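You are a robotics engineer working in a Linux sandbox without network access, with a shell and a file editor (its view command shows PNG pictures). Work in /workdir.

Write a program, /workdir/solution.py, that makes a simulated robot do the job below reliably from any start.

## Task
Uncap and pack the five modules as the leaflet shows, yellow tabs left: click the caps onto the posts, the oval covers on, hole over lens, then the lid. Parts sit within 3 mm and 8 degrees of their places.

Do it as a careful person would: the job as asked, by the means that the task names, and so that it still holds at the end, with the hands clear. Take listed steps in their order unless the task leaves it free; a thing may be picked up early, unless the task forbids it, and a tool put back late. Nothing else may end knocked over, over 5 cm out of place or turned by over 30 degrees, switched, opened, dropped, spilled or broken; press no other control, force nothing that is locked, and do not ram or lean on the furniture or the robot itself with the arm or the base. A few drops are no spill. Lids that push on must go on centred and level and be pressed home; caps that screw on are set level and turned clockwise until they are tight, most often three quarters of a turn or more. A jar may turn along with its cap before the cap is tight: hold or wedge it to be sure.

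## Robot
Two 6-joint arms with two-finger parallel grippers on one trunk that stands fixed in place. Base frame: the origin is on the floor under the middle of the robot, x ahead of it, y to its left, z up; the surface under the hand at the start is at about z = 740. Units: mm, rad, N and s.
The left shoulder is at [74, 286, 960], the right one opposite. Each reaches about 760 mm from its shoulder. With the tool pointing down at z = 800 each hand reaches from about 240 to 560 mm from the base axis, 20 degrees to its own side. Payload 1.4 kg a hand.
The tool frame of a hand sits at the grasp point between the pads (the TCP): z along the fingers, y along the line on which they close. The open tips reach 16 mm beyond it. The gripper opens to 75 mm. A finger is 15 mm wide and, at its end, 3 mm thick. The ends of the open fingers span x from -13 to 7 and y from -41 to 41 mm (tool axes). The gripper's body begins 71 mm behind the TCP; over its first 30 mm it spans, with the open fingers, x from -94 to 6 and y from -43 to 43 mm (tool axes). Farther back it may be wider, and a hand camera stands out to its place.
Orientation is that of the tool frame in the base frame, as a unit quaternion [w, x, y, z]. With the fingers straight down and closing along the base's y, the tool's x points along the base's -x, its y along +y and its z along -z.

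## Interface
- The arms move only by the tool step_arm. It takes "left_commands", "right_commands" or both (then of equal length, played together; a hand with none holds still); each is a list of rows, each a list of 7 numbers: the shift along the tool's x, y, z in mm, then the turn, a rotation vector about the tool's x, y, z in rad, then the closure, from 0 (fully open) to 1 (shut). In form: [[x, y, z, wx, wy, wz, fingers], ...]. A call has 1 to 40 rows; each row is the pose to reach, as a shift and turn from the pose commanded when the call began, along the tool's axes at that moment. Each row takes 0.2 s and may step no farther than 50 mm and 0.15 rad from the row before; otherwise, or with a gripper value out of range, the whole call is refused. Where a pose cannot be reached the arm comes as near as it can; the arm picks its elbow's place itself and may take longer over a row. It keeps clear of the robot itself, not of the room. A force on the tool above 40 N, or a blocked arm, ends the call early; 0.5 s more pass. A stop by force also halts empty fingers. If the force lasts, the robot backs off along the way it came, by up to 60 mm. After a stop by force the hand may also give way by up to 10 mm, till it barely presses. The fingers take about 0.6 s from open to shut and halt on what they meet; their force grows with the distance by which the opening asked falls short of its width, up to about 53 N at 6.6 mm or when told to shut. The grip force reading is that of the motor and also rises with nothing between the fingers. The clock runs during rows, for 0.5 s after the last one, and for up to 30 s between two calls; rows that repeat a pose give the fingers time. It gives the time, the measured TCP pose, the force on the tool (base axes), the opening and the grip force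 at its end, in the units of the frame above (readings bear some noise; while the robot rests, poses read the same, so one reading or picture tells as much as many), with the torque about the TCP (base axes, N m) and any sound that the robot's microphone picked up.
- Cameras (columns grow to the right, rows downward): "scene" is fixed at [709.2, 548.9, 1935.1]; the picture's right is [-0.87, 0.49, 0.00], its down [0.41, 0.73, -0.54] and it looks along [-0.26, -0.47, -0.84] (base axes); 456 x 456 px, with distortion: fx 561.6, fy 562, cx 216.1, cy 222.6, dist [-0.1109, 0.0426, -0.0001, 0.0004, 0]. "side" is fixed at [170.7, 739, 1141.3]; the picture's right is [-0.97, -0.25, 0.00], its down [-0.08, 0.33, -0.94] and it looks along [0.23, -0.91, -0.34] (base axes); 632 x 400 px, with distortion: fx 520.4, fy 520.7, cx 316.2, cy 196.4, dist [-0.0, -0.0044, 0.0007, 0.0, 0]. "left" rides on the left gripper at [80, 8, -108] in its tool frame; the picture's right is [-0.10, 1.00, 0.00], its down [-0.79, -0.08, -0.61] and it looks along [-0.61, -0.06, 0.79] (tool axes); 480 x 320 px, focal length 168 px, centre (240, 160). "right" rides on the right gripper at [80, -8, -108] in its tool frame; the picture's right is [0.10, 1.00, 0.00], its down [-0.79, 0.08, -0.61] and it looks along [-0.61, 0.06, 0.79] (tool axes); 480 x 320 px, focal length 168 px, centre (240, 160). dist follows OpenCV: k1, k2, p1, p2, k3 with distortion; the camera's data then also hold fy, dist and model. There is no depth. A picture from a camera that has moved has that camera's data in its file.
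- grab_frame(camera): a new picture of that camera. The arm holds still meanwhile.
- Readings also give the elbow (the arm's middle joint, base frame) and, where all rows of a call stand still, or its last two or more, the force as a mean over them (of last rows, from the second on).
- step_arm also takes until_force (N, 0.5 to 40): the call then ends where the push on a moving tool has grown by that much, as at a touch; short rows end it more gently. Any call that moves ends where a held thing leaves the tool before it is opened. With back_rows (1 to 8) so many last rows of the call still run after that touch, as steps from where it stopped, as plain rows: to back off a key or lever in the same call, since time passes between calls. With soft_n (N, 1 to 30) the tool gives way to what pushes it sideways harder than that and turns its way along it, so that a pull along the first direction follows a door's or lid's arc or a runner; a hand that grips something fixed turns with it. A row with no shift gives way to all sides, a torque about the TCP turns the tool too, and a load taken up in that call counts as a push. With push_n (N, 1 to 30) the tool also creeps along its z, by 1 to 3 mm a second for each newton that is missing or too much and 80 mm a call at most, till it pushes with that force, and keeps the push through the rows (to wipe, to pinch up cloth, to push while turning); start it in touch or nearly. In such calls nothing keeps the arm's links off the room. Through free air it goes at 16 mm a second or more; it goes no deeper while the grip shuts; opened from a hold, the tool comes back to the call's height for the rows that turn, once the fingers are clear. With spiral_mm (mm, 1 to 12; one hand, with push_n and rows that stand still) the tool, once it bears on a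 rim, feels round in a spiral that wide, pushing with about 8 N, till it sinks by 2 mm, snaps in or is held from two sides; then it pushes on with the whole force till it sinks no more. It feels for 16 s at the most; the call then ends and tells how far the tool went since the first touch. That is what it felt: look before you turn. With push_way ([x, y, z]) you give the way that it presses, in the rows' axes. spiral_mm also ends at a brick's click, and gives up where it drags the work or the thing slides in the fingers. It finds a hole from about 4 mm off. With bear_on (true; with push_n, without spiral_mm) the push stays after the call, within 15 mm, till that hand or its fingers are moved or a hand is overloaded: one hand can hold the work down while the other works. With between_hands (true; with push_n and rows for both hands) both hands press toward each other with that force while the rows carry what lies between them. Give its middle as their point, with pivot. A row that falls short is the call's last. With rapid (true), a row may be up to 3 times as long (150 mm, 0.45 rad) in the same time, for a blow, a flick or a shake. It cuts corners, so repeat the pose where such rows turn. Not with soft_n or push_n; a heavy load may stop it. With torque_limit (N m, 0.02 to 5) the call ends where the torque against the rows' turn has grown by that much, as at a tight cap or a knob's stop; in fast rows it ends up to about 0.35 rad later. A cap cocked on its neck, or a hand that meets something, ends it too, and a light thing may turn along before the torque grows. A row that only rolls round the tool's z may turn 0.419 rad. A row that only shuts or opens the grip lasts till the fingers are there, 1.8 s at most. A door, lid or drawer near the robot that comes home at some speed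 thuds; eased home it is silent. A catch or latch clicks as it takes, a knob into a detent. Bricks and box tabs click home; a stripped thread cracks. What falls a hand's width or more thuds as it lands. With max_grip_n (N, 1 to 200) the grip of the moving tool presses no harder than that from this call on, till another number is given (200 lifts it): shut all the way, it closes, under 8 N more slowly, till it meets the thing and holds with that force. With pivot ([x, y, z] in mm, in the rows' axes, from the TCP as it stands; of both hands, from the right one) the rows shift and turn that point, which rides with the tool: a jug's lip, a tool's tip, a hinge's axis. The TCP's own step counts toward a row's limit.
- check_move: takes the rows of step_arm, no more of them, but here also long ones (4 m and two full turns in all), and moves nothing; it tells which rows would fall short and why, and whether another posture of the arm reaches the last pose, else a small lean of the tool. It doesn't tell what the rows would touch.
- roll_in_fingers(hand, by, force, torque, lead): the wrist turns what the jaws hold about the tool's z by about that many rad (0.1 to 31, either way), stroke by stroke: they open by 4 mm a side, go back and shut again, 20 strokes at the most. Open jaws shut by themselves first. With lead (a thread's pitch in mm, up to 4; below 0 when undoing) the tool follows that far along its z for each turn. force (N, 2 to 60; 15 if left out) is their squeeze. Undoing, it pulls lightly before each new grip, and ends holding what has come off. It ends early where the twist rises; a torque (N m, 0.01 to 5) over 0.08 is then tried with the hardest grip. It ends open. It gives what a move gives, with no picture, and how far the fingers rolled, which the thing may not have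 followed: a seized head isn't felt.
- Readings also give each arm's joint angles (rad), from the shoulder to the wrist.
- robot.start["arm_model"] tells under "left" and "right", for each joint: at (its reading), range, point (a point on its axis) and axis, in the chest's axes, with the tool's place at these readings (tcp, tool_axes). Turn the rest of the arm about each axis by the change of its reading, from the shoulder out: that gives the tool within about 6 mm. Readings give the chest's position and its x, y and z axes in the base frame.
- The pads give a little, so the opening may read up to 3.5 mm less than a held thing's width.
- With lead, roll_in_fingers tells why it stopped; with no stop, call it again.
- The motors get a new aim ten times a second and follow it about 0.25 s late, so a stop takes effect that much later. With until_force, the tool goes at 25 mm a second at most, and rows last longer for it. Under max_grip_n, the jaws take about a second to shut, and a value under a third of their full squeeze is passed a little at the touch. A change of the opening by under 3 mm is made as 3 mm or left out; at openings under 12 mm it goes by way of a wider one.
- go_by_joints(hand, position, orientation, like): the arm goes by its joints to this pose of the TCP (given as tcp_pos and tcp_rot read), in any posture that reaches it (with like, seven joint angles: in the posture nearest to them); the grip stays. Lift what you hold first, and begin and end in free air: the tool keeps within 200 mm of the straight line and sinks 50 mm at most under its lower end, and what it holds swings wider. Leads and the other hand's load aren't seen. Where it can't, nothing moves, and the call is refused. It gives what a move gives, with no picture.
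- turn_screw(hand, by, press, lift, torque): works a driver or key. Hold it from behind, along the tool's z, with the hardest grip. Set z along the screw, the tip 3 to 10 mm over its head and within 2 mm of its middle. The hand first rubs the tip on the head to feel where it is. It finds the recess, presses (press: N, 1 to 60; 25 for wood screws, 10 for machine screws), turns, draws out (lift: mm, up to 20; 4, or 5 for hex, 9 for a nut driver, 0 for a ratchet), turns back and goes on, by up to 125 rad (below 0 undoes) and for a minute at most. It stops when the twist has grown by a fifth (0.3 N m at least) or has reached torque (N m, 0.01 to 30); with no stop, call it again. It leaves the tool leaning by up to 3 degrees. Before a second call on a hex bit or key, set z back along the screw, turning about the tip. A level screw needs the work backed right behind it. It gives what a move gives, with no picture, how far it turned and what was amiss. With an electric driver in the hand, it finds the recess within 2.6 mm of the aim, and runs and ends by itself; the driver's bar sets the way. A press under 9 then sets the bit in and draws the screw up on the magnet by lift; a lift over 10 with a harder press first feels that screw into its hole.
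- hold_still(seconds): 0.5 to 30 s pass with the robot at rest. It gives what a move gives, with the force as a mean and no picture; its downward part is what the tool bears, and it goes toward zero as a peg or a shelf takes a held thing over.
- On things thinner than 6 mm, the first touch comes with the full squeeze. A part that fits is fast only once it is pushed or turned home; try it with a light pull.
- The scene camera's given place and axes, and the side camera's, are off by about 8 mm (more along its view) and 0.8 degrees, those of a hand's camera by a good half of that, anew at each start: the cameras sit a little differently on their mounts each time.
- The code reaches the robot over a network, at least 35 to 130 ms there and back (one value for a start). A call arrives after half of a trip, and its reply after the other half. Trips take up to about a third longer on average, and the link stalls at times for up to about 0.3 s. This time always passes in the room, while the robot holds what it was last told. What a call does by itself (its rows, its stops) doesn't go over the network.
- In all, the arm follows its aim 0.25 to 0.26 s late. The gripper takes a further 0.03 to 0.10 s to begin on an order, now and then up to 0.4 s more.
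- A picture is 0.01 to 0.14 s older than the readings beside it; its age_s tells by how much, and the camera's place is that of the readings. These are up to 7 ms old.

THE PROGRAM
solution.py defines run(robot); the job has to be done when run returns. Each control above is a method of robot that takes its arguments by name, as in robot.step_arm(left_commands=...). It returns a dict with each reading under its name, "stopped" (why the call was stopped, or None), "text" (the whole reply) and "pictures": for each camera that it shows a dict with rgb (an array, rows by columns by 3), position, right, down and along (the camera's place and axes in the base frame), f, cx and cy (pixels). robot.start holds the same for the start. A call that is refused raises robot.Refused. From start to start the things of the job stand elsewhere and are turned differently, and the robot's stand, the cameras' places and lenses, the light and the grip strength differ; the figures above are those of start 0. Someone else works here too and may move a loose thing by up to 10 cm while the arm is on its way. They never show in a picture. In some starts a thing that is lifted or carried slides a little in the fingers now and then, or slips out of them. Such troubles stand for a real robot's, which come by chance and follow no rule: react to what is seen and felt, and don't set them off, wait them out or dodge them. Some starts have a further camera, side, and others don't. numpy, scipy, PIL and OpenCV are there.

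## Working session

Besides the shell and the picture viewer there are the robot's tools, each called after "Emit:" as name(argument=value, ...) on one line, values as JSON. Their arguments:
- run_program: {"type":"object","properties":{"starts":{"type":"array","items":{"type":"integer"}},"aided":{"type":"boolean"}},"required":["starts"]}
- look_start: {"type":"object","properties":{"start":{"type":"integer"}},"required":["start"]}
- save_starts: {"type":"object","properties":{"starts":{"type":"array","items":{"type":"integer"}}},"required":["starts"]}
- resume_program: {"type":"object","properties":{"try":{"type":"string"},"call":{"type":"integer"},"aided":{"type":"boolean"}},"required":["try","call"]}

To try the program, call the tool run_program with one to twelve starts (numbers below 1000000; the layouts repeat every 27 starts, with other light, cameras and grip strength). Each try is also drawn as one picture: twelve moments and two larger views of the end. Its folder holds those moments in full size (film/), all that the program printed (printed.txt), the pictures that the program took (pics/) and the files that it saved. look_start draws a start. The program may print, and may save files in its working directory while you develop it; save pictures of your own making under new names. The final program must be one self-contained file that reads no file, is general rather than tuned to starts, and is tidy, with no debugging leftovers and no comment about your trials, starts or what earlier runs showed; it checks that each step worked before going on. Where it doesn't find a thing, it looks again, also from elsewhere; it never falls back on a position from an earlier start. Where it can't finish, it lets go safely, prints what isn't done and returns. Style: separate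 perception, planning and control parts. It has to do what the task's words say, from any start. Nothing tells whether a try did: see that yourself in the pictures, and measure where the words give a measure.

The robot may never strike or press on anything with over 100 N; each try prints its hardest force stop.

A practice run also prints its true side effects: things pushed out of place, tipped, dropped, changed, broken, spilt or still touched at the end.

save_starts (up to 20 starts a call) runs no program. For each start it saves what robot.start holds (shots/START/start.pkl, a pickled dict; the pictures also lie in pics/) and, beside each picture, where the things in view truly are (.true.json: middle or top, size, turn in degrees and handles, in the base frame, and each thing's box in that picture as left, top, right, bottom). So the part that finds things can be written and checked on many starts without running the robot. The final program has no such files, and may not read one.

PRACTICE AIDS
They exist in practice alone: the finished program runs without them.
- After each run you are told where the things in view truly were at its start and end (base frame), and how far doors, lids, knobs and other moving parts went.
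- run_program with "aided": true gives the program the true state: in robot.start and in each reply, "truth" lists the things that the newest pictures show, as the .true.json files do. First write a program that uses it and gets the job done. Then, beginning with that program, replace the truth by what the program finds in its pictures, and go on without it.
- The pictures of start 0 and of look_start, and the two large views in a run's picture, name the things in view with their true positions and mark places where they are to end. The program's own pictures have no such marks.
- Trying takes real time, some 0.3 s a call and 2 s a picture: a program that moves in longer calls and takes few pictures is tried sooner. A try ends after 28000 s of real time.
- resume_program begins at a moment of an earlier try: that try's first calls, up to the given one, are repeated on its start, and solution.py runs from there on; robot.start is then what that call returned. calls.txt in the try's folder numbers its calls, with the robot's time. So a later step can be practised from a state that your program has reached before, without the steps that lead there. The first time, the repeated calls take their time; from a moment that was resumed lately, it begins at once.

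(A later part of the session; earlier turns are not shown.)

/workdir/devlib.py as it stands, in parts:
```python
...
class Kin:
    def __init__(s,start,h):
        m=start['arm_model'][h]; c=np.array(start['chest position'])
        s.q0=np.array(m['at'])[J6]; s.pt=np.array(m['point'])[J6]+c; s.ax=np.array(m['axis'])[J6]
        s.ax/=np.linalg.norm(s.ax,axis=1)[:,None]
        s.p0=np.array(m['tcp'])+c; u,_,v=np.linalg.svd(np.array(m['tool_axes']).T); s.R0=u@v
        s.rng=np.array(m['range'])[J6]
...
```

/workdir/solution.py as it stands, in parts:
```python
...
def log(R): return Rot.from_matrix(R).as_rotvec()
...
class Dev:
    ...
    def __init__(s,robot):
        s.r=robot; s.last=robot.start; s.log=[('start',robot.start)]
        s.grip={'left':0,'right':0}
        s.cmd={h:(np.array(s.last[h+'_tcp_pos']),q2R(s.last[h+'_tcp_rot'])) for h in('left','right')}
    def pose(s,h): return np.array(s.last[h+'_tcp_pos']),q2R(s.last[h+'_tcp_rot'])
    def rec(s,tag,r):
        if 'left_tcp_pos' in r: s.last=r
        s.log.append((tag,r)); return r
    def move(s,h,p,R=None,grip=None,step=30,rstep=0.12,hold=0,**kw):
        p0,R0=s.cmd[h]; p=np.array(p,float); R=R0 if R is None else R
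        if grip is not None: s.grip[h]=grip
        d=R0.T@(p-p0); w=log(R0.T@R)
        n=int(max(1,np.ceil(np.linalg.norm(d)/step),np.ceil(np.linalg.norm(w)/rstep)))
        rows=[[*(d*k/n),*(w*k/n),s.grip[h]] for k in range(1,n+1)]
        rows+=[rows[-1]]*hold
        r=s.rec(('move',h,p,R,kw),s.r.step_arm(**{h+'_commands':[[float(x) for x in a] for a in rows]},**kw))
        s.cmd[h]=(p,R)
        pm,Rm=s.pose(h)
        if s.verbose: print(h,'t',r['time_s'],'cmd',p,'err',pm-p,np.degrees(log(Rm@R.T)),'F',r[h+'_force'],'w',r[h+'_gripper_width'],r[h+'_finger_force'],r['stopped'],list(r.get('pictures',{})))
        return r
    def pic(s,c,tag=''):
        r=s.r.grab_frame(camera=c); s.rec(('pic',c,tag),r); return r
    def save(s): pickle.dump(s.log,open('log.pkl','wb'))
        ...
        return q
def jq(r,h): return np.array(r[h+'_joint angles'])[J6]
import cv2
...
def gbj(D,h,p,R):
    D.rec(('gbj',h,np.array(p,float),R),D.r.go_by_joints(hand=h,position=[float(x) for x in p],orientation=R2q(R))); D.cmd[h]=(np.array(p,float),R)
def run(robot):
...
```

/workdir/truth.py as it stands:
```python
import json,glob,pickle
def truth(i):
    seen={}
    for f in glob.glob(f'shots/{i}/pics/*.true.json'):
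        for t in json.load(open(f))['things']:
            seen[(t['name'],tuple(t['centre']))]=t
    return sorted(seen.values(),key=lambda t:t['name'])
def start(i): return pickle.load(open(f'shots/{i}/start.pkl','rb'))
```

```bash
cd /workdir; mkdir -p src; cat > src/a_geometry.py <<'E'
"""Uncap five camera modules and pack them in a blister, as the leaflet shows.

The file has five parts: geometry, the shapes of the things, perception, planning and
control. Lengths are in mm and angles in rad; a pose is a 4 x 4 matrix in the base frame.
"""
import itertools

import cv2
import numpy as np
from scipy.spatial.transform import Rotation

# ======================================================================================
# Geometry
# ======================================================================================

DEG = np.pi / 180
UP = np.array([0.0, 0.0, 1.0])
FINGERS_DOWN = np.diag([-1.0, 1.0, -1.0])


def skew(v):
    v = np.asarray(v, float)
    m = np.zeros(v.shape[:-1] + (3, 3))
    m[..., 2, 1], m[..., 0, 2], m[..., 1, 0] = v[..., 0], v[..., 1], v[..., 2]
    return m - np.swapaxes(m, -1, -2)


def rotation(vector):
    """Rotation matrices of one or many rotation vectors."""
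    vector = np.asarray(vector, float)
    angle = np.linalg.norm(vector, axis=-1)[..., None, None]
    k = skew(vector)
    return np.eye(3) + np.sinc(angle / np.pi) * k + 0.5 * np.sinc(angle / (2 * np.pi)) ** 2 * k @ k


def rotation_vector(matrix):
    return Rotation.from_matrix(matrix).as_rotvec()


def pose(position=(0.0, 0.0, 0.0), axes=None):
    position = np.asarray(position, float)
    axes = np.eye(3) if axes is None else np.asarray(axes, float)
    result = np.zeros(np.broadcast_shapes(position.shape[:-1], axes.shape[:-2]) + (4, 4))
    result[..., :3, :3], result[..., :3, 3], result[..., 3, 3] = axes, position, 1.0
    return result


def flat_pose(x, y, z, yaw=0.0):
    return pose([x, y, z], rotation([0.0, 0.0, yaw]))


def inverse(frame):
    axes = np.swapaxes(frame[..., :3, :3], -1, -2)
    return pose(-(axes @ frame[..., :3, 3:])[..., 0], axes)


def apply(frame, points):
    return np.asarray(points, float) @ np.swapaxes(frame[..., :3, :3], -1, -2) + (
        frame[..., None, :3, 3] if frame.ndim > 2 else frame[:3, 3])


def step_pose(step):
    """The pose of a step: a shift and a rotation vector."""
    step = np.asarray(step, float)
    return pose(step[..., :3], rotation(step[..., 3:]))


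def pose_step(frame):
    return np.concatenate([frame[..., :3, 3], rotation_vector(frame[..., :3, :3])], axis=-1)


def shifted(frame, shift):
    result = frame.copy()
    result[..., :3, 3] += shift
    return result


def raised(frame, height):
    return shifted(frame, height * UP)


def between(a, b, share):
    """Poses on the straight way from a to b."""
    share = np.asarray(share, float)[..., None]
    turn = rotation_vector(a[:3, :3].T @ b[:3, :3])
    return pose(a[:3, 3] + share * (b[:3, 3] - a[:3, 3]), a[:3, :3] @ rotation(share * turn))


def yaw_of(frame):
    return np.arctan2(frame[1, 0] - frame[0, 1], frame[0, 0] + frame[1, 1])


def tilt_of(frame):
    return np.arccos(np.clip(frame[2, 2], -1, 1))


def wrap(angle, period=2 * np.pi):
    return (angle + period / 2) % period - period / 2


def nearest_rotation(matrix):
    u, _, v = np.linalg.svd(np.asarray(matrix, float))
    return u @ v


def tool_axes(yaw=0.0, lean=0.0):
    """Fingers down, turned by yaw, and leaning so that the tips point away from the camera."""
    return rotation([0.0, 0.0, yaw]) @ rotation([0.0, -lean, 0.0]) @ FINGERS_DOWN


class Chain:
    """The kinematics of one arm; all methods take one posture or an array of them."""

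    JOINTS = [0, 1, 3, 4, 5, 6]

    def __init__(self, start, side):
        model = start["arm_model"][side]
        chest = pose(start["chest position"], nearest_rotation(np.transpose(start["chest axes"])))
        self.home = np.array(model["at"])[self.JOINTS]
        self.low, self.high = np.array(model["range"])[self.JOINTS].T
        self.points = apply(chest, np.array(model["point"])[self.JOINTS])
        axes = np.array(model["axis"])[self.JOINTS] @ chest[:3, :3].T
        self.axes = axes / np.linalg.norm(axes, axis=1, keepdims=True)
        self.tool = chest @ pose(model["tcp"], nearest_rotation(np.transpose(model["tool_axes"])))
        self.base = self.points[0]

    def frames(self, q):
        """The tool's pose, and the joints' points and axes."""
        turns = rotation((np.asarray(q, float) - self.home)[..., None] * self.axes)
        links = pose(self.points - (turns @ self.points[..., None])[..., 0], turns)
        moved, points, axes = links[..., 0, :, :], [], []
        for j in range(6):
            if j:
                moved = moved @ links[..., j, :, :]
            points.append(moved[..., :3, :3] @ self.points[j] + moved[..., :3, 3])
            axes.append(moved[..., :3, :3] @ self.axes[j])
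        return moved @ self.tool, np.stack(points, -2), np.stack(axes, -2)

    def forward(self, q):
        return self.frames(q)[0]

    def jacobian(self, q):
        tool, points, axes = self.frames(q)
        sweep = np.cross(axes, tool[..., None, :3, 3] - points)
        return tool, np.swapaxes(np.concatenate([sweep, axes], -1), -1, -2)

    def seed(self, goal):
        """A posture from which the search for the goal converges."""
        tool, points, _ = self.frames(self.home)
        azimuth = lambda v: np.arctan2(v[..., 1], v[..., 0])
        facing = azimuth(points[3] - self.base)
        wrist = apply(goal, [apply(inverse(tool), points[5])])[..., 0, :]
        swing = wrap(azimuth(wrist - self.base) - facing)
        across = lambda frame: azimuth(frame[..., :3, 1])
        roll = wrap(across(goal) - across(tool) - swing)
        q = np.zeros(goal.shape[:-2] + (6,)) + [0.0, 0.7, 1.45, 0.9, np.pi / 2, 0.0]
        q[..., 0] = self.home[0] + swing * np.sign(self.axes[0, 2])
        q[..., 5] = wrap(self.home[5] + roll * np.sign(self.axes[5, 2]))
        return q

    def solve(self, goal, seed=None):
        """Joint angles for the goal, and how far they leave the tool from it."""
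        q = self.seed(goal) if seed is None else np.zeros(goal.shape[:-2] + (6,)) + seed
        scale = np.array([1, 1, 1, 200, 200, 200.0])
        for _ in range(25):
            tool, jacobian = self.jacobian(q)
            turn = rotation_vector(goal[..., :3, :3] @ np.swapaxes(tool[..., :3, :3], -1, -2))
            error = np.concatenate([goal[..., :3, 3] - tool[..., :3, 3], turn], -1) * scale
            miss = np.linalg.norm(error, axis=-1)
            if miss.max() < 0.01:
                break
            weighted = np.swapaxes(jacobian * scale[:, None], -1, -2)
            normal = weighted @ np.swapaxes(weighted, -1, -2) + 4.0 * np.eye(6)
            change = np.linalg.solve(normal, weighted @ error[..., None])[..., 0]
            q = q + change * 0.4 / np.maximum(0.4, np.abs(change).max(-1, keepdims=True))
            q[..., 2] = np.maximum(q[..., 2], 0.28)
        return q, miss
E
python3 - <<'E'
import sys; sys.path.insert(0,'/workdir'); 
exec(open('/workdir/src/a_geometry.py').read())
import os; os.chdir('/workdir')
from truth import *
import time
np.set_printoptions(precision=3,suppress=True)
S=start(0); C=Chain(S,'right')
q=np.array([[0,1.2,a,0.3,np.pi/2,0] for a in np.arange(0.03,0.8,0.05)])
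T,P,A=C.frames(q); print(np.c_[q[:,2],np.linalg.norm(P[:,3]-P[:,1],axis=1)].T)
G=np.array([pose([400,y,780],tool_axes(a,0.3)) for y in range(-500,100,20) for a in np.arange(-1.5,1.5,.1)])
t=time.time(); q,m=C.solve(G); print(len(G),time.time()-t,(m<0.1).mean())
t=time.time(); q,m=C.solve(G[300]); print(time.time()-t,q,m)
print(C.forward(C.home),C.points,C.axes)
E
```

```text
[[  0.03    0.08    0.13    0.18    0.23    0.28    0.33    0.38    0.43
    0.48    0.53    0.58    0.63    0.68    0.73    0.78 ]
 [513.522 514.711 515.579 516.125 516.348 516.249 515.828 515.084 514.018
  512.632 510.925 508.899 506.555 503.895 500.92  497.632]]
900 0.05780529975891113 1.0
0.0029571056365966797 [0.021 0.506 2.02  0.601 1.87  1.519] 6.393151751955374e-06
[[  -1.      -0.008    0.004  322.955]
 [  -0.008    1.       0.011 -227.365]
 [  -0.004    0.01    -1.     954.9  ]
 [   0.       0.       0.       1.   ]] [[  60.04  -300.112  919.2  ]
 [  79.541 -295.516  960.1  ]
 [ 121.443 -285.824 1220.6  ]
 [ 365.954 -228.873 1195.3  ]
 [ 404.856 -219.781 1121.5  ]
 [ 366.454 -228.373 1086.   ]] [[ 0.     0.     1.   ]
 [-0.227  0.974  0.   ]
 [-0.227  0.974  0.   ]
 [-0.227  0.974  0.   ]
 [-0.974 -0.227 -0.006]
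 [ 0.004  0.01  -1.   ]]
```

```bash
cd /workdir; cat > src/b_shapes.py <<'E'


# ======================================================================================
# Shapes of the things, each in its own frame with z = 0 at its foot
# ======================================================================================

GREY, BLUE, VALUE = range(3)          # the picture channel in which an outline shows best
DARK, BRIGHT, EITHER = 1, -1, 0       # how the inside of an outline compares with the outside


def rounded_box(half_x, half_y, radius, spacing, centre=(0.0, 0.0)):
    """Points and outward normals, anticlockwise round a box with round corners."""
    points, normals = [], []
    for k in range(4):
        turn = rotation([0, 0, k * np.pi / 2])[:2, :2]
        a, b = ((half_x, half_y), (half_y, half_x))[k % 2]
        count = int(round(2 * (b - radius) / spacing))
        for y in (b - radius) * ((2 * np.arange(count) + 1) / max(count, 1) - 1):
            points.append(turn @ [a, y])
            normals.append(turn[:, 0])
        count = int(round(radius * np.pi / 2 / spacing))
        for angle in (np.arange(count) + 0.5) / max(count, 1) * np.pi / 2:
            normal = np.array([np.cos(angle), np.sin(angle)])
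            points.append(turn @ ([a - radius, b - radius] + radius * normal))
            normals.append(turn @ normal)
    return np.array(points) + centre, np.array(normals)


def circle(radius, spacing, centre=(0.0, 0.0)):
    return rounded_box(radius, radius, radius, spacing, centre)


def polygon(corners, spacing):
    points, normals = [], []
    for a, b in zip(np.array(corners), np.roll(corners, -1, axis=0)):
        length = np.linalg.norm(b - a)
        count = max(1, int(round(length / spacing)))
        points += [a + (b - a) * (k + 0.5) / count for k in range(count)]
        normals += [np.array([b[1] - a[1], a[0] - b[0]]) / length] * count
    return np.array(points), np.array(normals)


class Outline:
    """A closed line drawn through several heights; rings are pairs of inset and height."""

    def __init__(self, line, rings, channel, polarity, top_only=False, walls=False):
        self.xy, self.normal = line
        self.inset, self.height = np.array(rings, float).T
        self.channel, self.polarity = channel, polarity
        self.top_only, self.walls = top_only, walls

    def ring_points(self, ring):
        ring = np.broadcast_to(ring, len(self.xy))
        return np.column_stack([self.xy - self.normal * self.inset[ring, None], self.height[ring]])

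    def corners(self):
        return np.vstack([self.ring_points(k) for k in range(len(self.height))])

    def silhouette(self, eye):
        """Points and tangents of the outline as it is seen from the eye."""
        away = ((self.xy - eye[:2]) * self.normal).sum(1)
        ring = np.arctan2(away[:, None] - self.inset, eye[2] - self.height).argmax(1)
        points = self.ring_points(ring)
        tangents = np.column_stack([-self.normal[:, 1], self.normal[:, 0], np.zeros(len(ring))])
        keep = (ring == 0) if self.top_only else np.ones(len(ring), bool)
        points, tangents = [points[keep]], [tangents[keep]]
        if self.walls:
            low, high = self.height[self.inset == 0].min(), self.height[self.inset == 0].max()
            heights = np.arange(low + 1.0, high - 0.5, 2.0)
            for k in np.flatnonzero(away * np.roll(away, -1) < 0):
                after = (k + 1) % len(away)
                xy = self.xy[k] + (self.xy[after] - self.xy[k]) * away[k] / (away[k] - away[after])
                points.append(np.column_stack([np.tile(xy, (len(heights), 1)), heights]))
                tangents.append(np.tile(UP * np.sign(away[after]), (len(heights), 1)))
        return np.vstack(points), np.vstack(tangents)


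class Shape:
    def __init__(self, *outlines):
        self.outlines = outlines
        self.corners = np.vstack([outline.corners() for outline in outlines])

    def edges(self, eye):
        parts = [outline.silhouette(eye) for outline in self.outlines]
        counts = [len(points) for points, _ in parts]
        return (np.vstack([points for points, _ in parts]), np.vstack([tangents for _, tangents in parts]),
                np.repeat([outline.channel for outline in self.outlines], counts),
                np.repeat([outline.polarity for outline in self.outlines], counts))


class FingerShape:
    """The outline of both open fingers in the tool frame."""

    HALF_GAP = 38.1
    OUTER_Z = 16 + 1.016 * (np.array([14.5, 8, 0, -8, -14, -20, -26, -32, -37, -42, -46]) - 16)
    OUTER_Y = 1.016 * np.array([1.73, 3.03, 4.44, 5.78, 7.34, 9.98, 12.44, 14.97, 17.07, 19.16, 20.82])
    INNER_Z = 16 + 1.016 * (np.array([14, 8, 0, -8, -18, -28]) - 16)
    INNER_X = 1.016 * np.array([-7.66, -13.14, -19.75, -24.71, -31.18, -37.49])

    def edges(self, eye):
        points, tangents = [], []
        for side in (-1, 1):
            outer = np.column_stack([np.full(11, 6.6), side * (self.HALF_GAP + self.OUTER_Y), self.OUTER_Z])
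            inner = np.column_stack([self.INNER_X, np.full(6, side * self.HALF_GAP), self.INNER_Z])
            for line, sense in ((outer, side), (inner, -side)):
                for a, b in zip(line[:-1], line[1:]):
                    points += [a + (b - a) * (k + 0.5) / 4 for k in range(4)]
                    tangents += [sense * (b - a) / np.linalg.norm(b - a)] * 4
            points.append([5.6, side * (self.HALF_GAP + 1.2), 16.0])
            tangents.append([0.0, 1.0, 0.0])
        return np.array(points), np.array(tangents), np.full(len(points), VALUE), np.full(len(points), DARK)


def gripper_hulls(width):
    """Convex pieces of the gripper, in the tool frame, for a given opening."""
    tip = [(6.6, 0, 16), (6.6, 2, 16), (-7, 0, 16), (-7, 2, 16)]
    middle = [(6.6, 0, -13), (6.6, 7.2, -13), (-28, 0, -13), (-28, 4, -13)]
    root = [(6.6, 0, -70), (6.6, 23, -70), (6.6, 22, -48), (-94, 0, -66), (-94, 12, -70), (-52, 0, -45)]
    hulls = [(np.array(piece, float) + [0, width / 2, 0]) * [1, side, 1]
             for side in (-1, 1) for piece in (tip + middle, middle + root)]
    half = max(45.0, width / 2 + 23)
    return hulls + [np.array(list(itertools.product((-94, 6.6), (-half, half), (-63, -100))), float)]


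TABLE_Z = 740.0
PLATE_TOP = 8.0
POST_PITCH = 45.0
POST_TOP = 24.0
NEST_X = -75.0


def bracket_outline(side):
    inner_x, inner_y, wall, leg = 17.87, 85.25, 4.45, 14.03
    outer_x, outer_y, end = inner_x + wall, inner_y + wall, inner_y - leg
    corners = [(-outer_x, end), (-inner_x, end), (-inner_x, inner_y), (inner_x, inner_y),
               (inner_x, end), (outer_x, end), (outer_x, outer_y), (-outer_x, outer_y)]
    return Outline(polygon(side * np.array(corners) + [NEST_X, 0], 5.0),
                   [(0, PLATE_TOP + 4.6), (0, PLATE_TOP)], GREY, DARK)


def post_outline(k):
    return Outline(circle(12.15, 3.2, (0, POST_PITCH * (k - 2))),
                   [(1.92, 23.9), (0, PLATE_TOP), (0, 17.75)], BLUE, DARK)


PLATE_RIM = Outline(rounded_box(67.8, 118.6, 0, 12.0, (-41.16, 0)), [(0, PLATE_TOP), (0, 0)], GREY, BRIGHT,
                    top_only=True)
BARE_PLATE = Shape(PLATE_RIM, bracket_outline(1), bracket_outline(-1), *map(post_outline, range(5)))
CAPPED_MODULE = Shape(Outline(circle(12.4, 2.0), [(2.0, 22.0), (0.4, 20.0), (0, 0), (0, 10)], VALUE, DARK, walls=True))
FINGERS = FingerShape()
E
cat > src/c_vision.py <<'E'


# ======================================================================================
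# Perception: pictures, and fitting shapes to them
# ======================================================================================

def sample(image, uv):
    """The image's values at any array of pixel positions."""
    flat = np.asarray(uv, np.float32).reshape(-1, 2)
    padded = np.zeros((-(-len(flat) // 1024) * 1024, 2), np.float32)
    padded[:len(flat)] = flat
    if not len(flat):
        return np.zeros(np.shape(uv)[:-1] + image.shape[2:], image.dtype)
    values = cv2.remap(image, padded.reshape(-1, 1024, 2), None, cv2.INTER_CUBIC, borderMode=cv2.BORDER_REPLICATE)
    return values.reshape((-1,) + image.shape[2:])[:len(flat)].reshape(np.shape(uv)[:-1] + image.shape[2:])


def picture_pose(picture):
    return pose(picture["position"], nearest_rotation(np.transpose([picture[k] for k in ("right", "down", "along")])))


class Shot:
    """A picture without distortion, the pose of its camera, and the pixels that are hidden."""

    def __init__(self, picture, camera=None):
        self.camera = picture_pose(picture) if camera is None else camera
        self.focal = np.array([picture["f"], picture.get("fy", picture["f"])])
        self.centre = np.array([picture["cx"], picture["cy"]]) - 0.5
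        rgb = np.ascontiguousarray(picture["rgb"], np.uint8)
        if "dist" in picture:
            matrix = np.array([[self.focal[0], 0, self.centre[0]], [0, self.focal[1], self.centre[1]], [0, 0, 1]])
            rgb = cv2.undistort(rgb, matrix, np.array(picture["dist"], float))
        self.rgb = rgb.astype(np.float32)
        self.channels = [self.rgb.mean(2), self.rgb[..., 2].copy(), self.rgb.max(2)]
        self.hidden = np.zeros(rgb.shape[:2], np.uint8)

    @property
    def eye(self):
        return self.camera[:3, 3]

    def pixels(self, local):
        return local[..., :2] / np.maximum(local[..., 2:], 5.0) * self.focal + self.centre

    def project(self, points):
        return self.pixels(apply(inverse(self.camera), points))

    def on_plane(self, uv, height):
        local = (np.asarray(uv, float) - self.centre) / self.focal
        rays = np.concatenate([local, np.ones(local.shape[:-1] + (1,))], -1) @ self.camera[:3, :3].T
        return self.eye + rays * (height - self.eye[2]) / np.minimum(rays[..., 2:], -1e-3)

    def masked(self, hulls, margin=2):
        """The same shot with these convex bodies hidden as well."""
        shot = Shot.__new__(Shot)
        shot.__dict__.update(self.__dict__)
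        mask = np.zeros_like(self.hidden)
        for hull in hulls:
            uv = np.round(np.clip(self.project(hull), -4000, 4000)).astype(np.int32)
            cv2.fillConvexPoly(mask, cv2.convexHull(uv), 1)
        if margin:
            mask = cv2.dilate(mask, cv2.getStructuringElement(cv2.MORPH_ELLIPSE, (2 * margin + 1,) * 2))
        shot.hidden = self.hidden | mask
        return shot

    def sees(self, uv):
        ij = np.round(uv).astype(int)
        size = np.array(self.hidden.shape[::-1])
        inside = ((ij >= 3) & (ij < size - 3)).all(-1)
        ij = np.clip(ij, 0, size - 1)
        return inside & (self.hidden[ij[..., 1], ij[..., 0]] == 0)

    def edge_pixels(self, frame, points, tangents):
        """Where edges of a thing at this pose (or these poses) lie, and their outward normals."""
        relative = inverse(self.camera) @ frame
        local = apply(relative, points)
        normal = np.cross(local, tangents @ np.swapaxes(relative[..., :3, :3], -1, -2))[..., :2]
        return self.pixels(local), normal / (np.linalg.norm(normal, axis=-1, keepdims=True) + 1e-9), local


def find_edges(image, uv, normals, reach, polarity):
    """The offset and the height of the clearest step in brightness along each normal."""
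    offsets = np.arange(-reach - 1, reach + 1.01, 0.5)
    lines = uv[:, None] + offsets[:, None] * normals[:, None]
    sideways = (normals[:, ::-1] * [1, -1])[:, None]
    profile = sample(image, np.stack([lines - sideways, lines, lines + sideways])).mean(0)
    slope, offsets = profile[:, 2:] - profile[:, :-2], offsets[1:-1]
    slope = np.where(polarity[:, None] == EITHER, np.abs(slope), slope * polarity[:, None])
    peak = np.zeros(slope.shape, bool)
    peak[:, 1:-1] = (slope[:, 1:-1] >= slope[:, :-2]) & (slope[:, 1:-1] > slope[:, 2:])
    merit = np.where(peak, slope, 0) * np.exp(-0.5 * (offsets / reach) ** 2)
    k, rows = merit.argmax(1).clip(1, len(offsets) - 2), np.arange(len(uv))
    before, best, after = slope[rows, k - 1], slope[rows, k], slope[rows, k + 1]
    found = merit.max(1) > 0
    offset = offsets[k] + 0.25 * (before - after) / np.minimum(before - 2 * best + after, -1e-9)
    return np.where(found, offset, 0), np.where(found, best, 0)


def contrast(shot, shape, frames, blur=1.2, limit=0.4):
    """For each pose, how well the shape's edges lie on steps in brightness."""
    eye = apply(inverse(frames[len(frames) // 2]), shot.eye)
    points, tangents, channel, polarity = shape.edges(eye)
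    uv, normals, _ = shot.edge_pixels(frames, points, tangents)
    steps = np.zeros(uv.shape[:2], np.float32)
    for k in np.unique(channel):
        image = cv2.GaussianBlur(np.log(shot.channels[k] + 15), (0, 0), blur)
        here, stride = uv[:, channel == k], normals[:, channel == k] * 1.3 * blur
        steps[:, channel == k] = sample(image, here + stride) - sample(image, here - stride)
    steps = np.clip(np.where(polarity == EITHER, np.abs(steps), steps * polarity), -limit, limit)
    seen = shot.sees(uv)
    return (steps * seen).sum(1) / np.maximum(seen.sum(1), 0.5 * len(points))


def best_pose(shot, shape, frames, **options):
    return frames[contrast(shot, shape, frames, **options).argmax()]


def grid(*ranges):
    return np.stack(np.meshgrid(*ranges, indexing="ij"), -1).reshape(-1, len(ranges))


def span(half, step):
    count = int(round(half / step))
    return np.arange(-count, count + 1) * step


class Fit:
    """A shape's pose as found in a shot; information is about a step in the thing's own frame."""

    def __init__(self, frame, information, matched, visible):
        self.pose, self.information, self.matched = frame, information, matched
        self.share = matched / max(visible, 1)


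def fit_shape(shot, shape, start, spread, expected=None, reaches=(4, 2.5, 1.5), faintest=5.0):
    """Move a shape from the start pose onto the picture's edges.

    spread holds the standard deviations of a step from the expected pose, in the thing's frame.
    """
    expected = start if expected is None else expected
    prior = np.diag(1 / np.square(spread)) if np.ndim(spread) == 1 else np.linalg.inv(spread)
    frame = start
    for reach in reaches:
        points, tangents, channel, polarity = shape.edges(apply(inverse(frame), shot.eye))
        uv, normals, _ = shot.edge_pixels(frame, points, tangents)
        seen = shot.sees(uv)
        offset, height = np.zeros(len(uv)), np.zeros(len(uv))
        for k in np.unique(channel[seen]):
            pick = seen & (channel == k)
            offset[pick], height[pick] = find_edges(shot.channels[k], uv[pick], normals[pick], reach, polarity[pick])
        target = uv + offset[:, None] * normals
        clear = (height > faintest) * np.minimum(1, height / (3 * faintest))
        for scale in np.array([0.6, 0.4, 0.3, 0.3]) * reach:
            relative = inverse(shot.camera) @ frame
            local = apply(relative, points)
            error = ((shot.pixels(local) - target) * normals).sum(1)
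            depth = np.maximum(local[:, 2:], 5.0)
            across = normals * shot.focal / depth
            pull = np.column_stack([across, -(across * local[:, :2] / depth).sum(1)]) @ relative[:3, :3]
            jacobian = np.hstack([pull, np.cross(points, pull)])
            weight = clear / (1 + (error / scale) ** 2) ** 2 / 0.4 ** 2
            information = jacobian.T @ (jacobian * weight[:, None])
            gradient = jacobian.T @ (weight * error) + prior @ pose_step(inverse(expected) @ frame)
            frame = frame @ step_pose(-np.linalg.solve(information + prior, gradient))
    return Fit(frame, information, int(((clear > 0) & (np.abs(error) < 0.7)).sum()), int(seen.sum()))


def find_mount(picture, tool):
    """The hand camera's true pose in the tool frame, from the outline of the open fingers."""
    nominal = inverse(tool) @ picture_pose(picture)
    shot = Shot(picture, np.eye(4))
    expected = inverse(nominal)
    start = best_pose(shot, FINGERS, pose(grid(span(10, 2), span(10, 2), span(20, 4))) @ expected, blur=1.5)
    fit = fit_shape(shot, FINGERS, start, [6, 6, 6, 0.006, 0.006, 0.006], expected, (4, 3, 2, 1.5))
    return inverse(fit.pose), fit.share


def blobs(mask, smallest):
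    count, _, stats, centres = cv2.connectedComponentsWithStats(mask.astype(np.uint8))
    return [(centres[k], stats[k, 4]) for k in range(1, count) if stats[k, 4] >= smallest]


def yellowness(rgb):
    red, green, blue = np.moveaxis(rgb, -1, 0)
    return (np.minimum(red, 1.15 * green) - blue) / (red + 20)


def guess_plate(shots):
    """The plate's rough pose, from its row of five yellow posts, or None."""
    row = POST_PITCH * np.arange(-2, 3)
    best, best_score = None, 2.5
    for shot in shots:
        found = [shot.on_plane(uv, TABLE_Z + 17)[:2] for uv, _ in blobs(yellowness(shot.rgb) > 0.42, 15)]
        found = np.array([xy for xy in found if 200 < xy[0] < 750 and abs(xy[1]) < 450]).reshape(-1, 2)
        for a, b in itertools.permutations(found, 2):
            gaps = round(np.linalg.norm(b - a) / POST_PITCH)
            along = (b - a) / np.linalg.norm(b - a)
            if not 2 <= gaps <= 4 or along[1] < 0.7:
                continue
            posts = a + (row[:, None] - row[0]) * (b - a) / (gaps * POST_PITCH)
            miss = np.linalg.norm(posts[:, None] - found, axis=2).min(1)
            score = np.exp(-(miss / 8) ** 2).sum() - abs(np.linalg.norm(b - a) / gaps - POST_PITCH) / 10
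            if score > best_score:
                best, best_score = flat_pose(*posts[2], TABLE_Z, np.arctan2(-along[0], along[1])), score
    return best


def search_plate(shot, shape, expected):
    """The plate's pose in a shot whose camera may be off by several degrees."""
    frame = expected
    for turn, roll, depth, step, blur in ((0.26, 0.12, 0.0, 0.02, 2.5), (0.03, 0.06, 24.0, 0.01, 1.5)):
        steps = grid([0], [0], span(depth, 8.0), span(turn, step), span(turn, step), span(roll, 2 * step))
        frame = best_pose(shot, shape, shot.camera @ step_pose(steps) @ inverse(shot.camera) @ frame, blur=blur)
    return fit_shape(shot, shape, frame, [20, 20, 20, 0.1, 0.1, 0.1], reaches=(7, 5, 3, 2, 1.5))
E
cat > src/d_arm.py <<'E'


# ======================================================================================
# Control: the arms, their calibration and their friction
# ======================================================================================

class Calibration:
    """A Kalman filter for the plate's pose and for what parts an arm's readings from the truth."""

    OFFSET, SAG, PLAY, FLANGE, DRIFT = (slice(6 * k, 6 * k + 6) for k in range(5))
    MEAN = np.r_[np.zeros(12), np.array([4.1, 2.0, 0.5, 1.6, 1.9, 1.2]) * 1e-3, np.zeros(12)]
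    SPREAD = np.r_[np.array([8, 8, 8, 50, 50, 50, 0.1, 6, 6, 12, 12, 0.1, 0.5, 0.4, 0.3, 0.5, 0.5, 0.3]) * 1e-3,
                   0.6, 0.4, 0.6, 0.004, 0.004, 0.004, np.array([0.7, 0.7, 0.9, 1.5, 1.5, 1.0]) * 1e-3]

    def __init__(self):
        self.state = np.r_[np.zeros(3), self.MEAN, self.MEAN]
        self.covariance = np.diag(np.r_[30, 30, 0.03, self.SPREAD, self.SPREAD] ** 2)

    def part(self, side):
        first = 3 + len(self.MEAN) * (side == "right")
        return slice(first, first + len(self.MEAN))

    def plate(self, state=None):
        state = self.state if state is None else state
        zero = np.zeros(state.shape[:-1])
        return pose(np.stack([state[..., 0], state[..., 1], zero + TABLE_Z], -1),
                    rotation(np.stack([zero, zero, state[..., 2]], -1)))

    def set_plate(self, frame):
        self.state[:3] = frame[0, 3], frame[1, 3], yaw_of(frame)

    def forget_drift(self, side, distance):
        """What was learnt of one spot fades as the hand leaves it."""
        keep = np.exp(-distance / 120.0)
        index = np.arange(len(self.state))[self.part(side)][self.DRIFT]
        self.state[index] *= keep
        self.covariance[index] *= keep
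        self.covariance[:, index] *= keep
        self.covariance[index, index] += (1 - keep ** 2) * self.SPREAD[self.DRIFT] ** 2

    def update(self, predict, seen, information):
        """Take in a relative pose that was seen; predict gives that pose for an array of states."""
        noise = np.linalg.inv(information + np.diag([1e-4] * 3 + [1.0] * 3))
        noise += np.diag([0.08, 0.08, 0.08, 4e-4, 4e-4, 4e-4]) ** 2
        steps = np.sqrt(np.diag(self.covariance)) * 1e-2 + 1e-9
        state = self.state
        for _ in range(3):
            errors = pose_step(inverse(seen) @ predict(np.vstack([state, state + np.diag(steps)])))
            jacobian = ((errors[1:] - errors[0]) / steps[:, None]).T
            surprise = errors[0] + jacobian @ (self.state - state)
            doubt = np.linalg.inv(jacobian @ self.covariance @ jacobian.T + noise)
            gain = self.covariance @ jacobian.T @ doubt
            state = self.state - gain @ surprise
        distance = np.sqrt(surprise @ doubt @ surprise)
        if distance < 14:
            self.state = state
            self.covariance = self.covariance - gain @ jacobian @ self.covariance
            self.covariance = (self.covariance + self.covariance.T) / 2
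        return distance


class Link:
    """The calls to the robot, with the newest readings."""

    def __init__(self, robot):
        self.robot, self.reading, self.arms = robot, robot.start, []

    def call(self, name, **arguments):
        reply = getattr(self.robot, name)(**arguments)
        if "left_tcp_pos" in reply:
            self.reading = reply
            for arm in self.arms:
                arm.read(reply)
        return reply

    def picture(self, camera):
        return self.call("grab_frame", camera=camera)["pictures"][camera]


class Arm:
    """One arm, moved by true poses of its tool: it makes up for friction, play and offsets."""

    OPEN = 75.0

    def __init__(self, link, side, calibration):
        self.link, self.side, self.calibration = link, side, calibration
        self.chain = Chain(link.reading, side)
        self.q, self.slack = self.chain.home.copy(), np.zeros(6)
        self.lag = {1: np.array([8, 25, 13, 20, 17, 14]) * 1e-3, -1: np.array([8, 33, 18, 20, 17, 14]) * 1e-3}
        self.closure, self.mount = 0.0, None
        self.read(link.reading)
        self.aim_q = self.q.copy()
        link.arms.append(self)

    # ---- where the arm is

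    def read(self, reply):
        w, x, y, z = reply[self.side + "_tcp_rot"]
        self.read_pose = pose(reply[self.side + "_tcp_pos"], Rotation.from_quat([x, y, z, w]).as_matrix())
        q = np.array(reply[self.side + "_joint angles"])[Chain.JOINTS]
        tool, jacobian = self.chain.jacobian(q)
        shift = jacobian[:3]
        q = q + shift.T @ np.linalg.solve(shift @ shift.T + 4e4 * np.eye(3), self.read_pose[:3, 3] - tool[:3, 3])
        self.take_up_slack(q)
        self.width = reply[self.side + "_gripper_width"]
        self.force = np.array(reply[self.side + "_force"])

    def take_up_slack(self, q):
        play = np.maximum(self.parameters()[Calibration.PLAY], 2e-4)
        self.slack = np.clip(self.slack + (q - self.q) / play, -1, 1)
        self.q = q

    def parameters(self, state=None):
        return (self.calibration.state if state is None else state)[..., self.calibration.part(self.side)]

    def joint_error(self, q, slack, parameters):
        tool, points, axes = self.chain.frames(q)
        lever = apply(tool, np.array([[-44.0, 0.0, -130.0]])) - points
        load = -np.cross(axes, lever)[..., 2] / 300
        return (parameters[..., Calibration.OFFSET] + parameters[..., Calibration.DRIFT]
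                + parameters[..., Calibration.SAG] * load - parameters[..., Calibration.PLAY] * slack)

    def tool_at(self, q, slack, state=None):
        parameters = self.parameters(state)
        return (self.chain.forward(q + self.joint_error(q, slack, parameters))
                @ step_pose(parameters[..., Calibration.FLANGE]))

    @property
    def tool(self):
        return self.tool_at(self.q, self.slack)

    def joints_for(self, goal, seed=None):
        """The readings at which the tool truly is at the goal, without play, and the miss."""
        parameters = self.parameters()
        q, miss = self.chain.solve(goal @ inverse(step_pose(parameters[Calibration.FLANGE])), seed)
        return q - self.joint_error(q, 0.0, parameters), miss

    def look(self):
        shot = Shot(self.link.picture(self.side), self.tool @ self.mount)
        return shot.masked([apply(self.tool, hull) for hull in gripper_hulls(self.width)])

    def learn_from_plate(self, shot, fit):
        def predict(states):
            return inverse(self.tool_at(self.q, self.slack, states) @ self.mount) @ self.calibration.plate(states)

        distance = self.calibration.update(predict, inverse(shot.camera) @ fit.pose, fit.information)
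        shot.camera = self.tool @ self.mount
        return distance

    # ---- moving

    def rows(self, aims):
        steps = pose_step(inverse(self.chain.forward(self.aim_q)) @ self.chain.forward(aims))
        return [[*map(float, step), float(self.closure)] for step in steps]

    def send(self, aims, **options):
        """Command these joint angles, a row each."""
        aims = np.clip(np.atleast_2d(aims), self.chain.low + 0.002, self.chain.high - 0.002)
        before = self.tool
        for first in range(0, len(aims), 16):
            part = aims[first:first + 16] if len(aims) - first > 22 else aims[first:]
            reply = self.link.call("step_arm", **{self.side + "_commands": self.rows(part)}, **options)
            self.aim_q = part[-1]
            if reply["stopped"] or len(part) != 16:
                break
        self.calibration.forget_drift(self.side, np.linalg.norm((self.tool - before)[:3] @ [100, 0, 0, 1]))
        return reply

    def go_by_joints(self, q):
        frame = self.chain.forward(q)
        x, y, z, w = Rotation.from_matrix(frame[:3, :3]).as_quat()
        self.link.call("go_by_joints", hand=self.side, position=frame[:3, 3].tolist(), orientation=[w, x, y, z])
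        self.aim_q = np.array(q, float)

    def lead(self, direction):
        """How far the command has to be ahead of each joint to move it."""
        return np.where(direction > 0, self.lag[1], -self.lag[-1]) * np.abs(direction)

    def follow(self, path, rest=2, **options):
        """Move through postures given without play, leading each joint by its friction."""
        play = self.parameters()[Calibration.PLAY]
        here, ahead, slack, aims = self.q - play * self.slack, self.aim_q - self.q, self.slack, []
        for q in path:
            moving = np.abs(q - here) > 0.0012
            direction = np.sign(q - here) * moving
            here, slack = np.where(moving, q, here), np.where(moving, direction, slack)
            ahead = np.where(moving, self.lead(direction), np.clip(ahead, -0.7 * self.lag[-1], 0.7 * self.lag[1]))
            aims.append(here + play * slack + ahead)
        reply = self.send(self.spaced(aims + aims[-1:] * rest), **options)
        self.slack = np.where(np.abs(path - path[-1]).max(0) > 0.02, slack, self.slack)
        return reply

    def spaced(self, aims):
        """The same way with rows added where a step would be too long."""
        result, last = [], self.aim_q
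        for aim in aims:
            step = pose_step(inverse(self.chain.forward(last)) @ self.chain.forward(aim))
            count = int(max(np.linalg.norm(step[:3]) / 44, np.linalg.norm(step[3:]) / 0.135)) + 1
            result += [last + (aim - last) * (k + 1) / count for k in range(count)]
            last = aim
        return np.array(result)

    def move(self, goal, speed=150.0, rest=2, **options):
        """Take the tool along a straight line, easing in at the end."""
        step = pose_step(inverse(self.tool) @ goal)
        seconds = max(np.linalg.norm(step[:3]) / speed, np.linalg.norm(step[3:]) / 0.5)
        count = int(np.ceil(1.3 * seconds / 0.2))
        share = 1 - (1 - np.arange(1, count + 1) / count) ** 1.4
        frames = between(self.tool, goal, share)
        return self.follow(self.joints_for(frames, self.q if np.linalg.norm(step[3:]) < 0.5 else None)[0], rest, **options)

    def settle(self, goal, tolerance=0.4, tries=6):
        """Nudge the joints until the tool is at the goal; gives the distance that is left."""
        subsets = grid(*[[0, 1]] * 6)
        weight = np.array([1, 1, 0.7, 30, 30, 30])
        for _ in range(tries):
            tool = self.tool
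            error = weight * np.r_[goal[:3, 3] - tool[:3, 3], rotation_vector(goal[:3, :3] @ tool[:3, :3].T)]
            if np.linalg.norm(error) < tolerance:
                break
            columns = (weight[:, None] * self.chain.jacobian(self.q)[1]) * subsets[:, None, :]
            rows = np.swapaxes(columns, 1, 2)
            changes = np.linalg.solve(rows @ columns + 25.0 * np.eye(6), (rows @ error)[..., None])
            left = ((columns @ changes)[..., 0] - error) ** 2
            jitter = (columns * 0.0016) ** 2
            cost = left.sum(1) + jitter.sum((1, 2))
            change = changes[1 + cost[1:].argmin(), :, 0]
            self.nudge(change)
        return np.linalg.norm((goal - self.tool)[:3, 3])

    def nudge(self, change):
        direction = np.sign(change)
        play = self.parameters()[Calibration.PLAY]
        before, ahead = self.q, self.aim_q - self.q
        travel = change + play * (direction - self.slack) * (direction != 0)
        lead = np.where(direction != 0, direction * np.maximum(direction * ahead, np.abs(self.lead(direction))),
                        np.clip(ahead, -0.7 * self.lag[-1], 0.7 * self.lag[1]))
        self.send([before + travel + lead] * 2)
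        moved = (self.q - before) * direction > 0.001
        for sense in (1, -1):
            self.lag[sense] += 0.3 * (moved & (direction == sense)) * (sense * (self.aim_q - self.q) - self.lag[sense])

    def set_width(self, width, **options):
        self.closure = float(np.clip(1 - width / self.OPEN, 0, 1))
        return self.send([self.aim_q] * 2, **options)
E
cat > src/z_dev.py <<'E'


import pickle, time
np.set_printoptions(precision=2, suppress=True, linewidth=170)
LOG = []
_out = open('dev.txt', 'w')
def dbg(*a): print(*a, file=_out, flush=True)
_call = Link.call
def _logged(self, name, **k):
    r = _call(self, name, **k); _logged.n += 1
    LOG.append(dict(n=_logged.n, name=name, args=k, reply=r, arms={a.side: dict(tool=a.tool, mount=a.mount, q=a.q.copy(), aim=a.aim_q.copy(), width=a.width) for a in self.arms}, plate=self.arms[0].calibration.plate() if self.arms else None))
    extra = [l for l in r['text'].split('\n') if not l.startswith(('left_', 'right_', 'chest', 'time_s', 'taken', 'left joints', 'right joints', 'truth'))]
    if extra or r['stopped']: dbg('   #', _logged.n, name, r['stopped'], extra)
    return r
_logged.n = 0
Link.call = _logged
def save_log(): pickle.dump(LOG, open('log.pkl', 'wb'))
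def truths(link, name):
    return [t for t in link.reading.get('truth', {}) if name in t['name']]
E
cat > mk.sh <<'E'
#!/bin/bash
cat src/[a-y]_*.py src/z_dev.py "$@" > solution.py
E
cat > lib.py <<'E'
import glob,pickle
for _f in sorted(glob.glob('/workdir/src/[a-y]_*.py')): exec(compile(open(_f).read(),_f,'exec'))
np.set_printoptions(precision=2,suppress=True,linewidth=170)
from truth import *; from mont import mont
def loadlog(run): return pickle.load(open(glob.glob(f'/workdir/runs/{run}*/log.pkl')[0],'rb'))
def logshot(e):
    (side,pic),=e['reply']['pictures'].items()
    if side not in e['arms']: return Shot(pic)
    a=e['arms'][side]; return Shot(pic,a['tool']@a['mount']).masked([apply(a['tool'],h) for h in gripper_hulls(a['width'])])
def crop(shot,centre,half=40,s=5,shapes=(),gamma=1.0):
    c=np.round(centre).astype(int); hx,hy=(half,half) if np.isscalar(half) else half
    im=cv2.getRectSubPix(shot.rgb,(2*hx+1,2*hy+1),(float(c[0]),float(c[1])))
    im=cv2.resize(255*(im/255)**gamma,None,fx=s,fy=s,interpolation=cv2.INTER_CUBIC).clip(0,255).astype(np.uint8)[...,::-1].copy()
    for k,(shape,T) in enumerate(shapes):
        P,t,_,_=shape.edges(apply(inverse(T),shot.eye)); uv=shot.edge_pixels(T,P,t)[0]
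        for u in uv[shot.sees(uv)]: cv2.circle(im,tuple((((u-c+[hx,hy]+.5)*s-.5)*16).clip(-1e5,1e5).astype(int)),16,[(0,255,0),(255,0,255),(255,255,0)][k%3],-1,cv2.LINE_AA,4)
    return im
E
cat > t1.py <<'E'
from lib import *
import time
g,M,NOM=pickle.load(open('grip.pkl','rb'))
for i in range(27):
    s=start(i); o=[]
    for k,h in enumerate(('left','right')):
        w,x,y,z=s[h+'_tcp_rot']; T=pose(s[h+'_tcp_pos'],Rotation.from_quat([x,y,z,w]).as_matrix())
        t=time.time(); m,sh=find_mount(s['pictures'][h],T); o+=[m[:3,3]-NOM[h][0]-M[2*i+k][:3],round(sh,2)]
    P=guess_plate([Shot(p) for p in s['pictures'].values()])
    if i%3==0 or min(o[1],o[3])<.85: print(i,*o,round(time.time()-t,2),P[:2,3],round(yaw_of(P)/DEG,1))
E
python3 t1.py
```

```text
0 [-24.77   8.68   8.71] 0.11 [ 11.98  -5.36 -18.56] 0.39 0.22 [ 463.37 -123.15] -0.2
1 [-22.02  -1.42  16.26] 0.11 [-20.33   9.82   8.06] 0.21 0.22 [ 444.26 -118.7 ] -0.3
2 [1.74 6.98 4.1 ] 0.11 [11.99  0.22  4.03] 0.33 0.2 [463.09 -14.3 ] 1.2
3 [ 21.95   1.38 -14.62] 0.1 [15.54  2.04 -1.59] 0.11 0.21 [433.3  -10.72] 3.9
4 [  3.37  17.73 -10.03] 0.12 [ 23.13  -2.71 -19.25] 0.15 0.21 [ 469.65 -119.53] -0.2
5 [1.43 7.16 4.13] 0.12 [ 20.69  -1.02 -12.39] 0.11 0.2 [476.2  -35.28] 0.7
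6 [-2.54  7.72  5.03] 0.12 [ 10.4   -5.93 -14.75] 0.49 0.19 [420.75 -73.63] 0.6
7 [10.86  1.31 -2.78] 0.14 [11.1   0.23  1.63] 0.39 0.19 [412.34 -78.08] -0.2
8 [21.08  0.3  -0.98] 0.08 [15.73  0.85 -5.25] 0.25 0.21 [562.76  51.98] -0.1
9 [  2.77  18.52 -16.29] 0.2 [11.07 -0.98 -5.75] 0.16 0.19 [471.7  117.73] 2.1
10 [ 7.91  0.07 -2.11] 0.36 [ 11.9   -1.81 -14.82] 0.24 0.19 [522.78 -66.62] 0.3
11 [ 2.83  6.71 -1.41] 0.16 [ 12.26  -9.93 -26.59] 0.27 0.22 [481.55  14.89] -0.5
12 [-4.68  9.56  6.84] 0.09 [-1.91 15.08 16.64] 0.13 0.2 [472.45  86.87] 0.0
13 [-26.25  13.06  10.94] 0.12 [-1.7   8.79  2.87] 0.12 0.2 [517.07  65.4 ] -0.0
14 [  4.27 -10.95  -7.62] 0.19 [  0.17 -11.34   2.29] 0.18 0.19 [417.31 -23.15] -1.4
15 [ 23.31  -0.26 -12.35] 0.11 [-11.98  15.14  21.09] 0.07 0.19 [467.99  46.96] -0.4
16 [10.18  0.03 -0.02] 0.33 [ 1.52  8.06 -1.58] 0.15 0.2 [485.64 -18.16] -0.5
17 [ 1.9  12.1   3.71] 0.13 [ 15.41  -3.58 -17.66] 0.2 0.21 [413.76  25.84] 0.5
18 [  2.39 -13.53   2.68] 0.08 [-9.96 14.64  3.17] 0.15 0.23 [472.34 -46.46] -0.1
19 [ 9.4   0.96 -2.35] 0.37 [ 8.62  0.   -0.5 ] 0.46 0.21 [472.67 -65.34] 0.5
20 [-11.12 -13.51  20.82] 0.11 [-7.05 -7.45 11.31] 0.08 0.2 [493.31   5.2 ] 0.8
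21 [ 12.38   0.91 -12.42] 0.09 [20.27  0.05 -6.43] 0.08 0.2 [463.34 -99.8 ] -0.6
22 [-1.1   7.82 -3.38] 0.17 [ 15.53  -3.26 -14.09] 0.11 0.2 [526.31 -25.45] -0.2
23 [13.28  1.8  -6.7 ] 0.18 [ 4.78 -8.9  -5.94] 0.12 0.2 [475.4   30.94] 0.1
24 [ 8.39  0.52 -0.22] 0.45 [15.26 -6.18 -2.56] 0.16 0.22 [413.23 -22.59] 0.4
25 [-12.14 -14.66   9.36] 0.27 [ 11.92  -5.06 -19.46] 0.56 0.21 [468.99 -97.97] -0.1
26 [ 14.46  -1.38 -14.84] 0.21 [-2.6  -6.73 -3.87] 0.3 0.19 [543.54  56.69] -0.8
```

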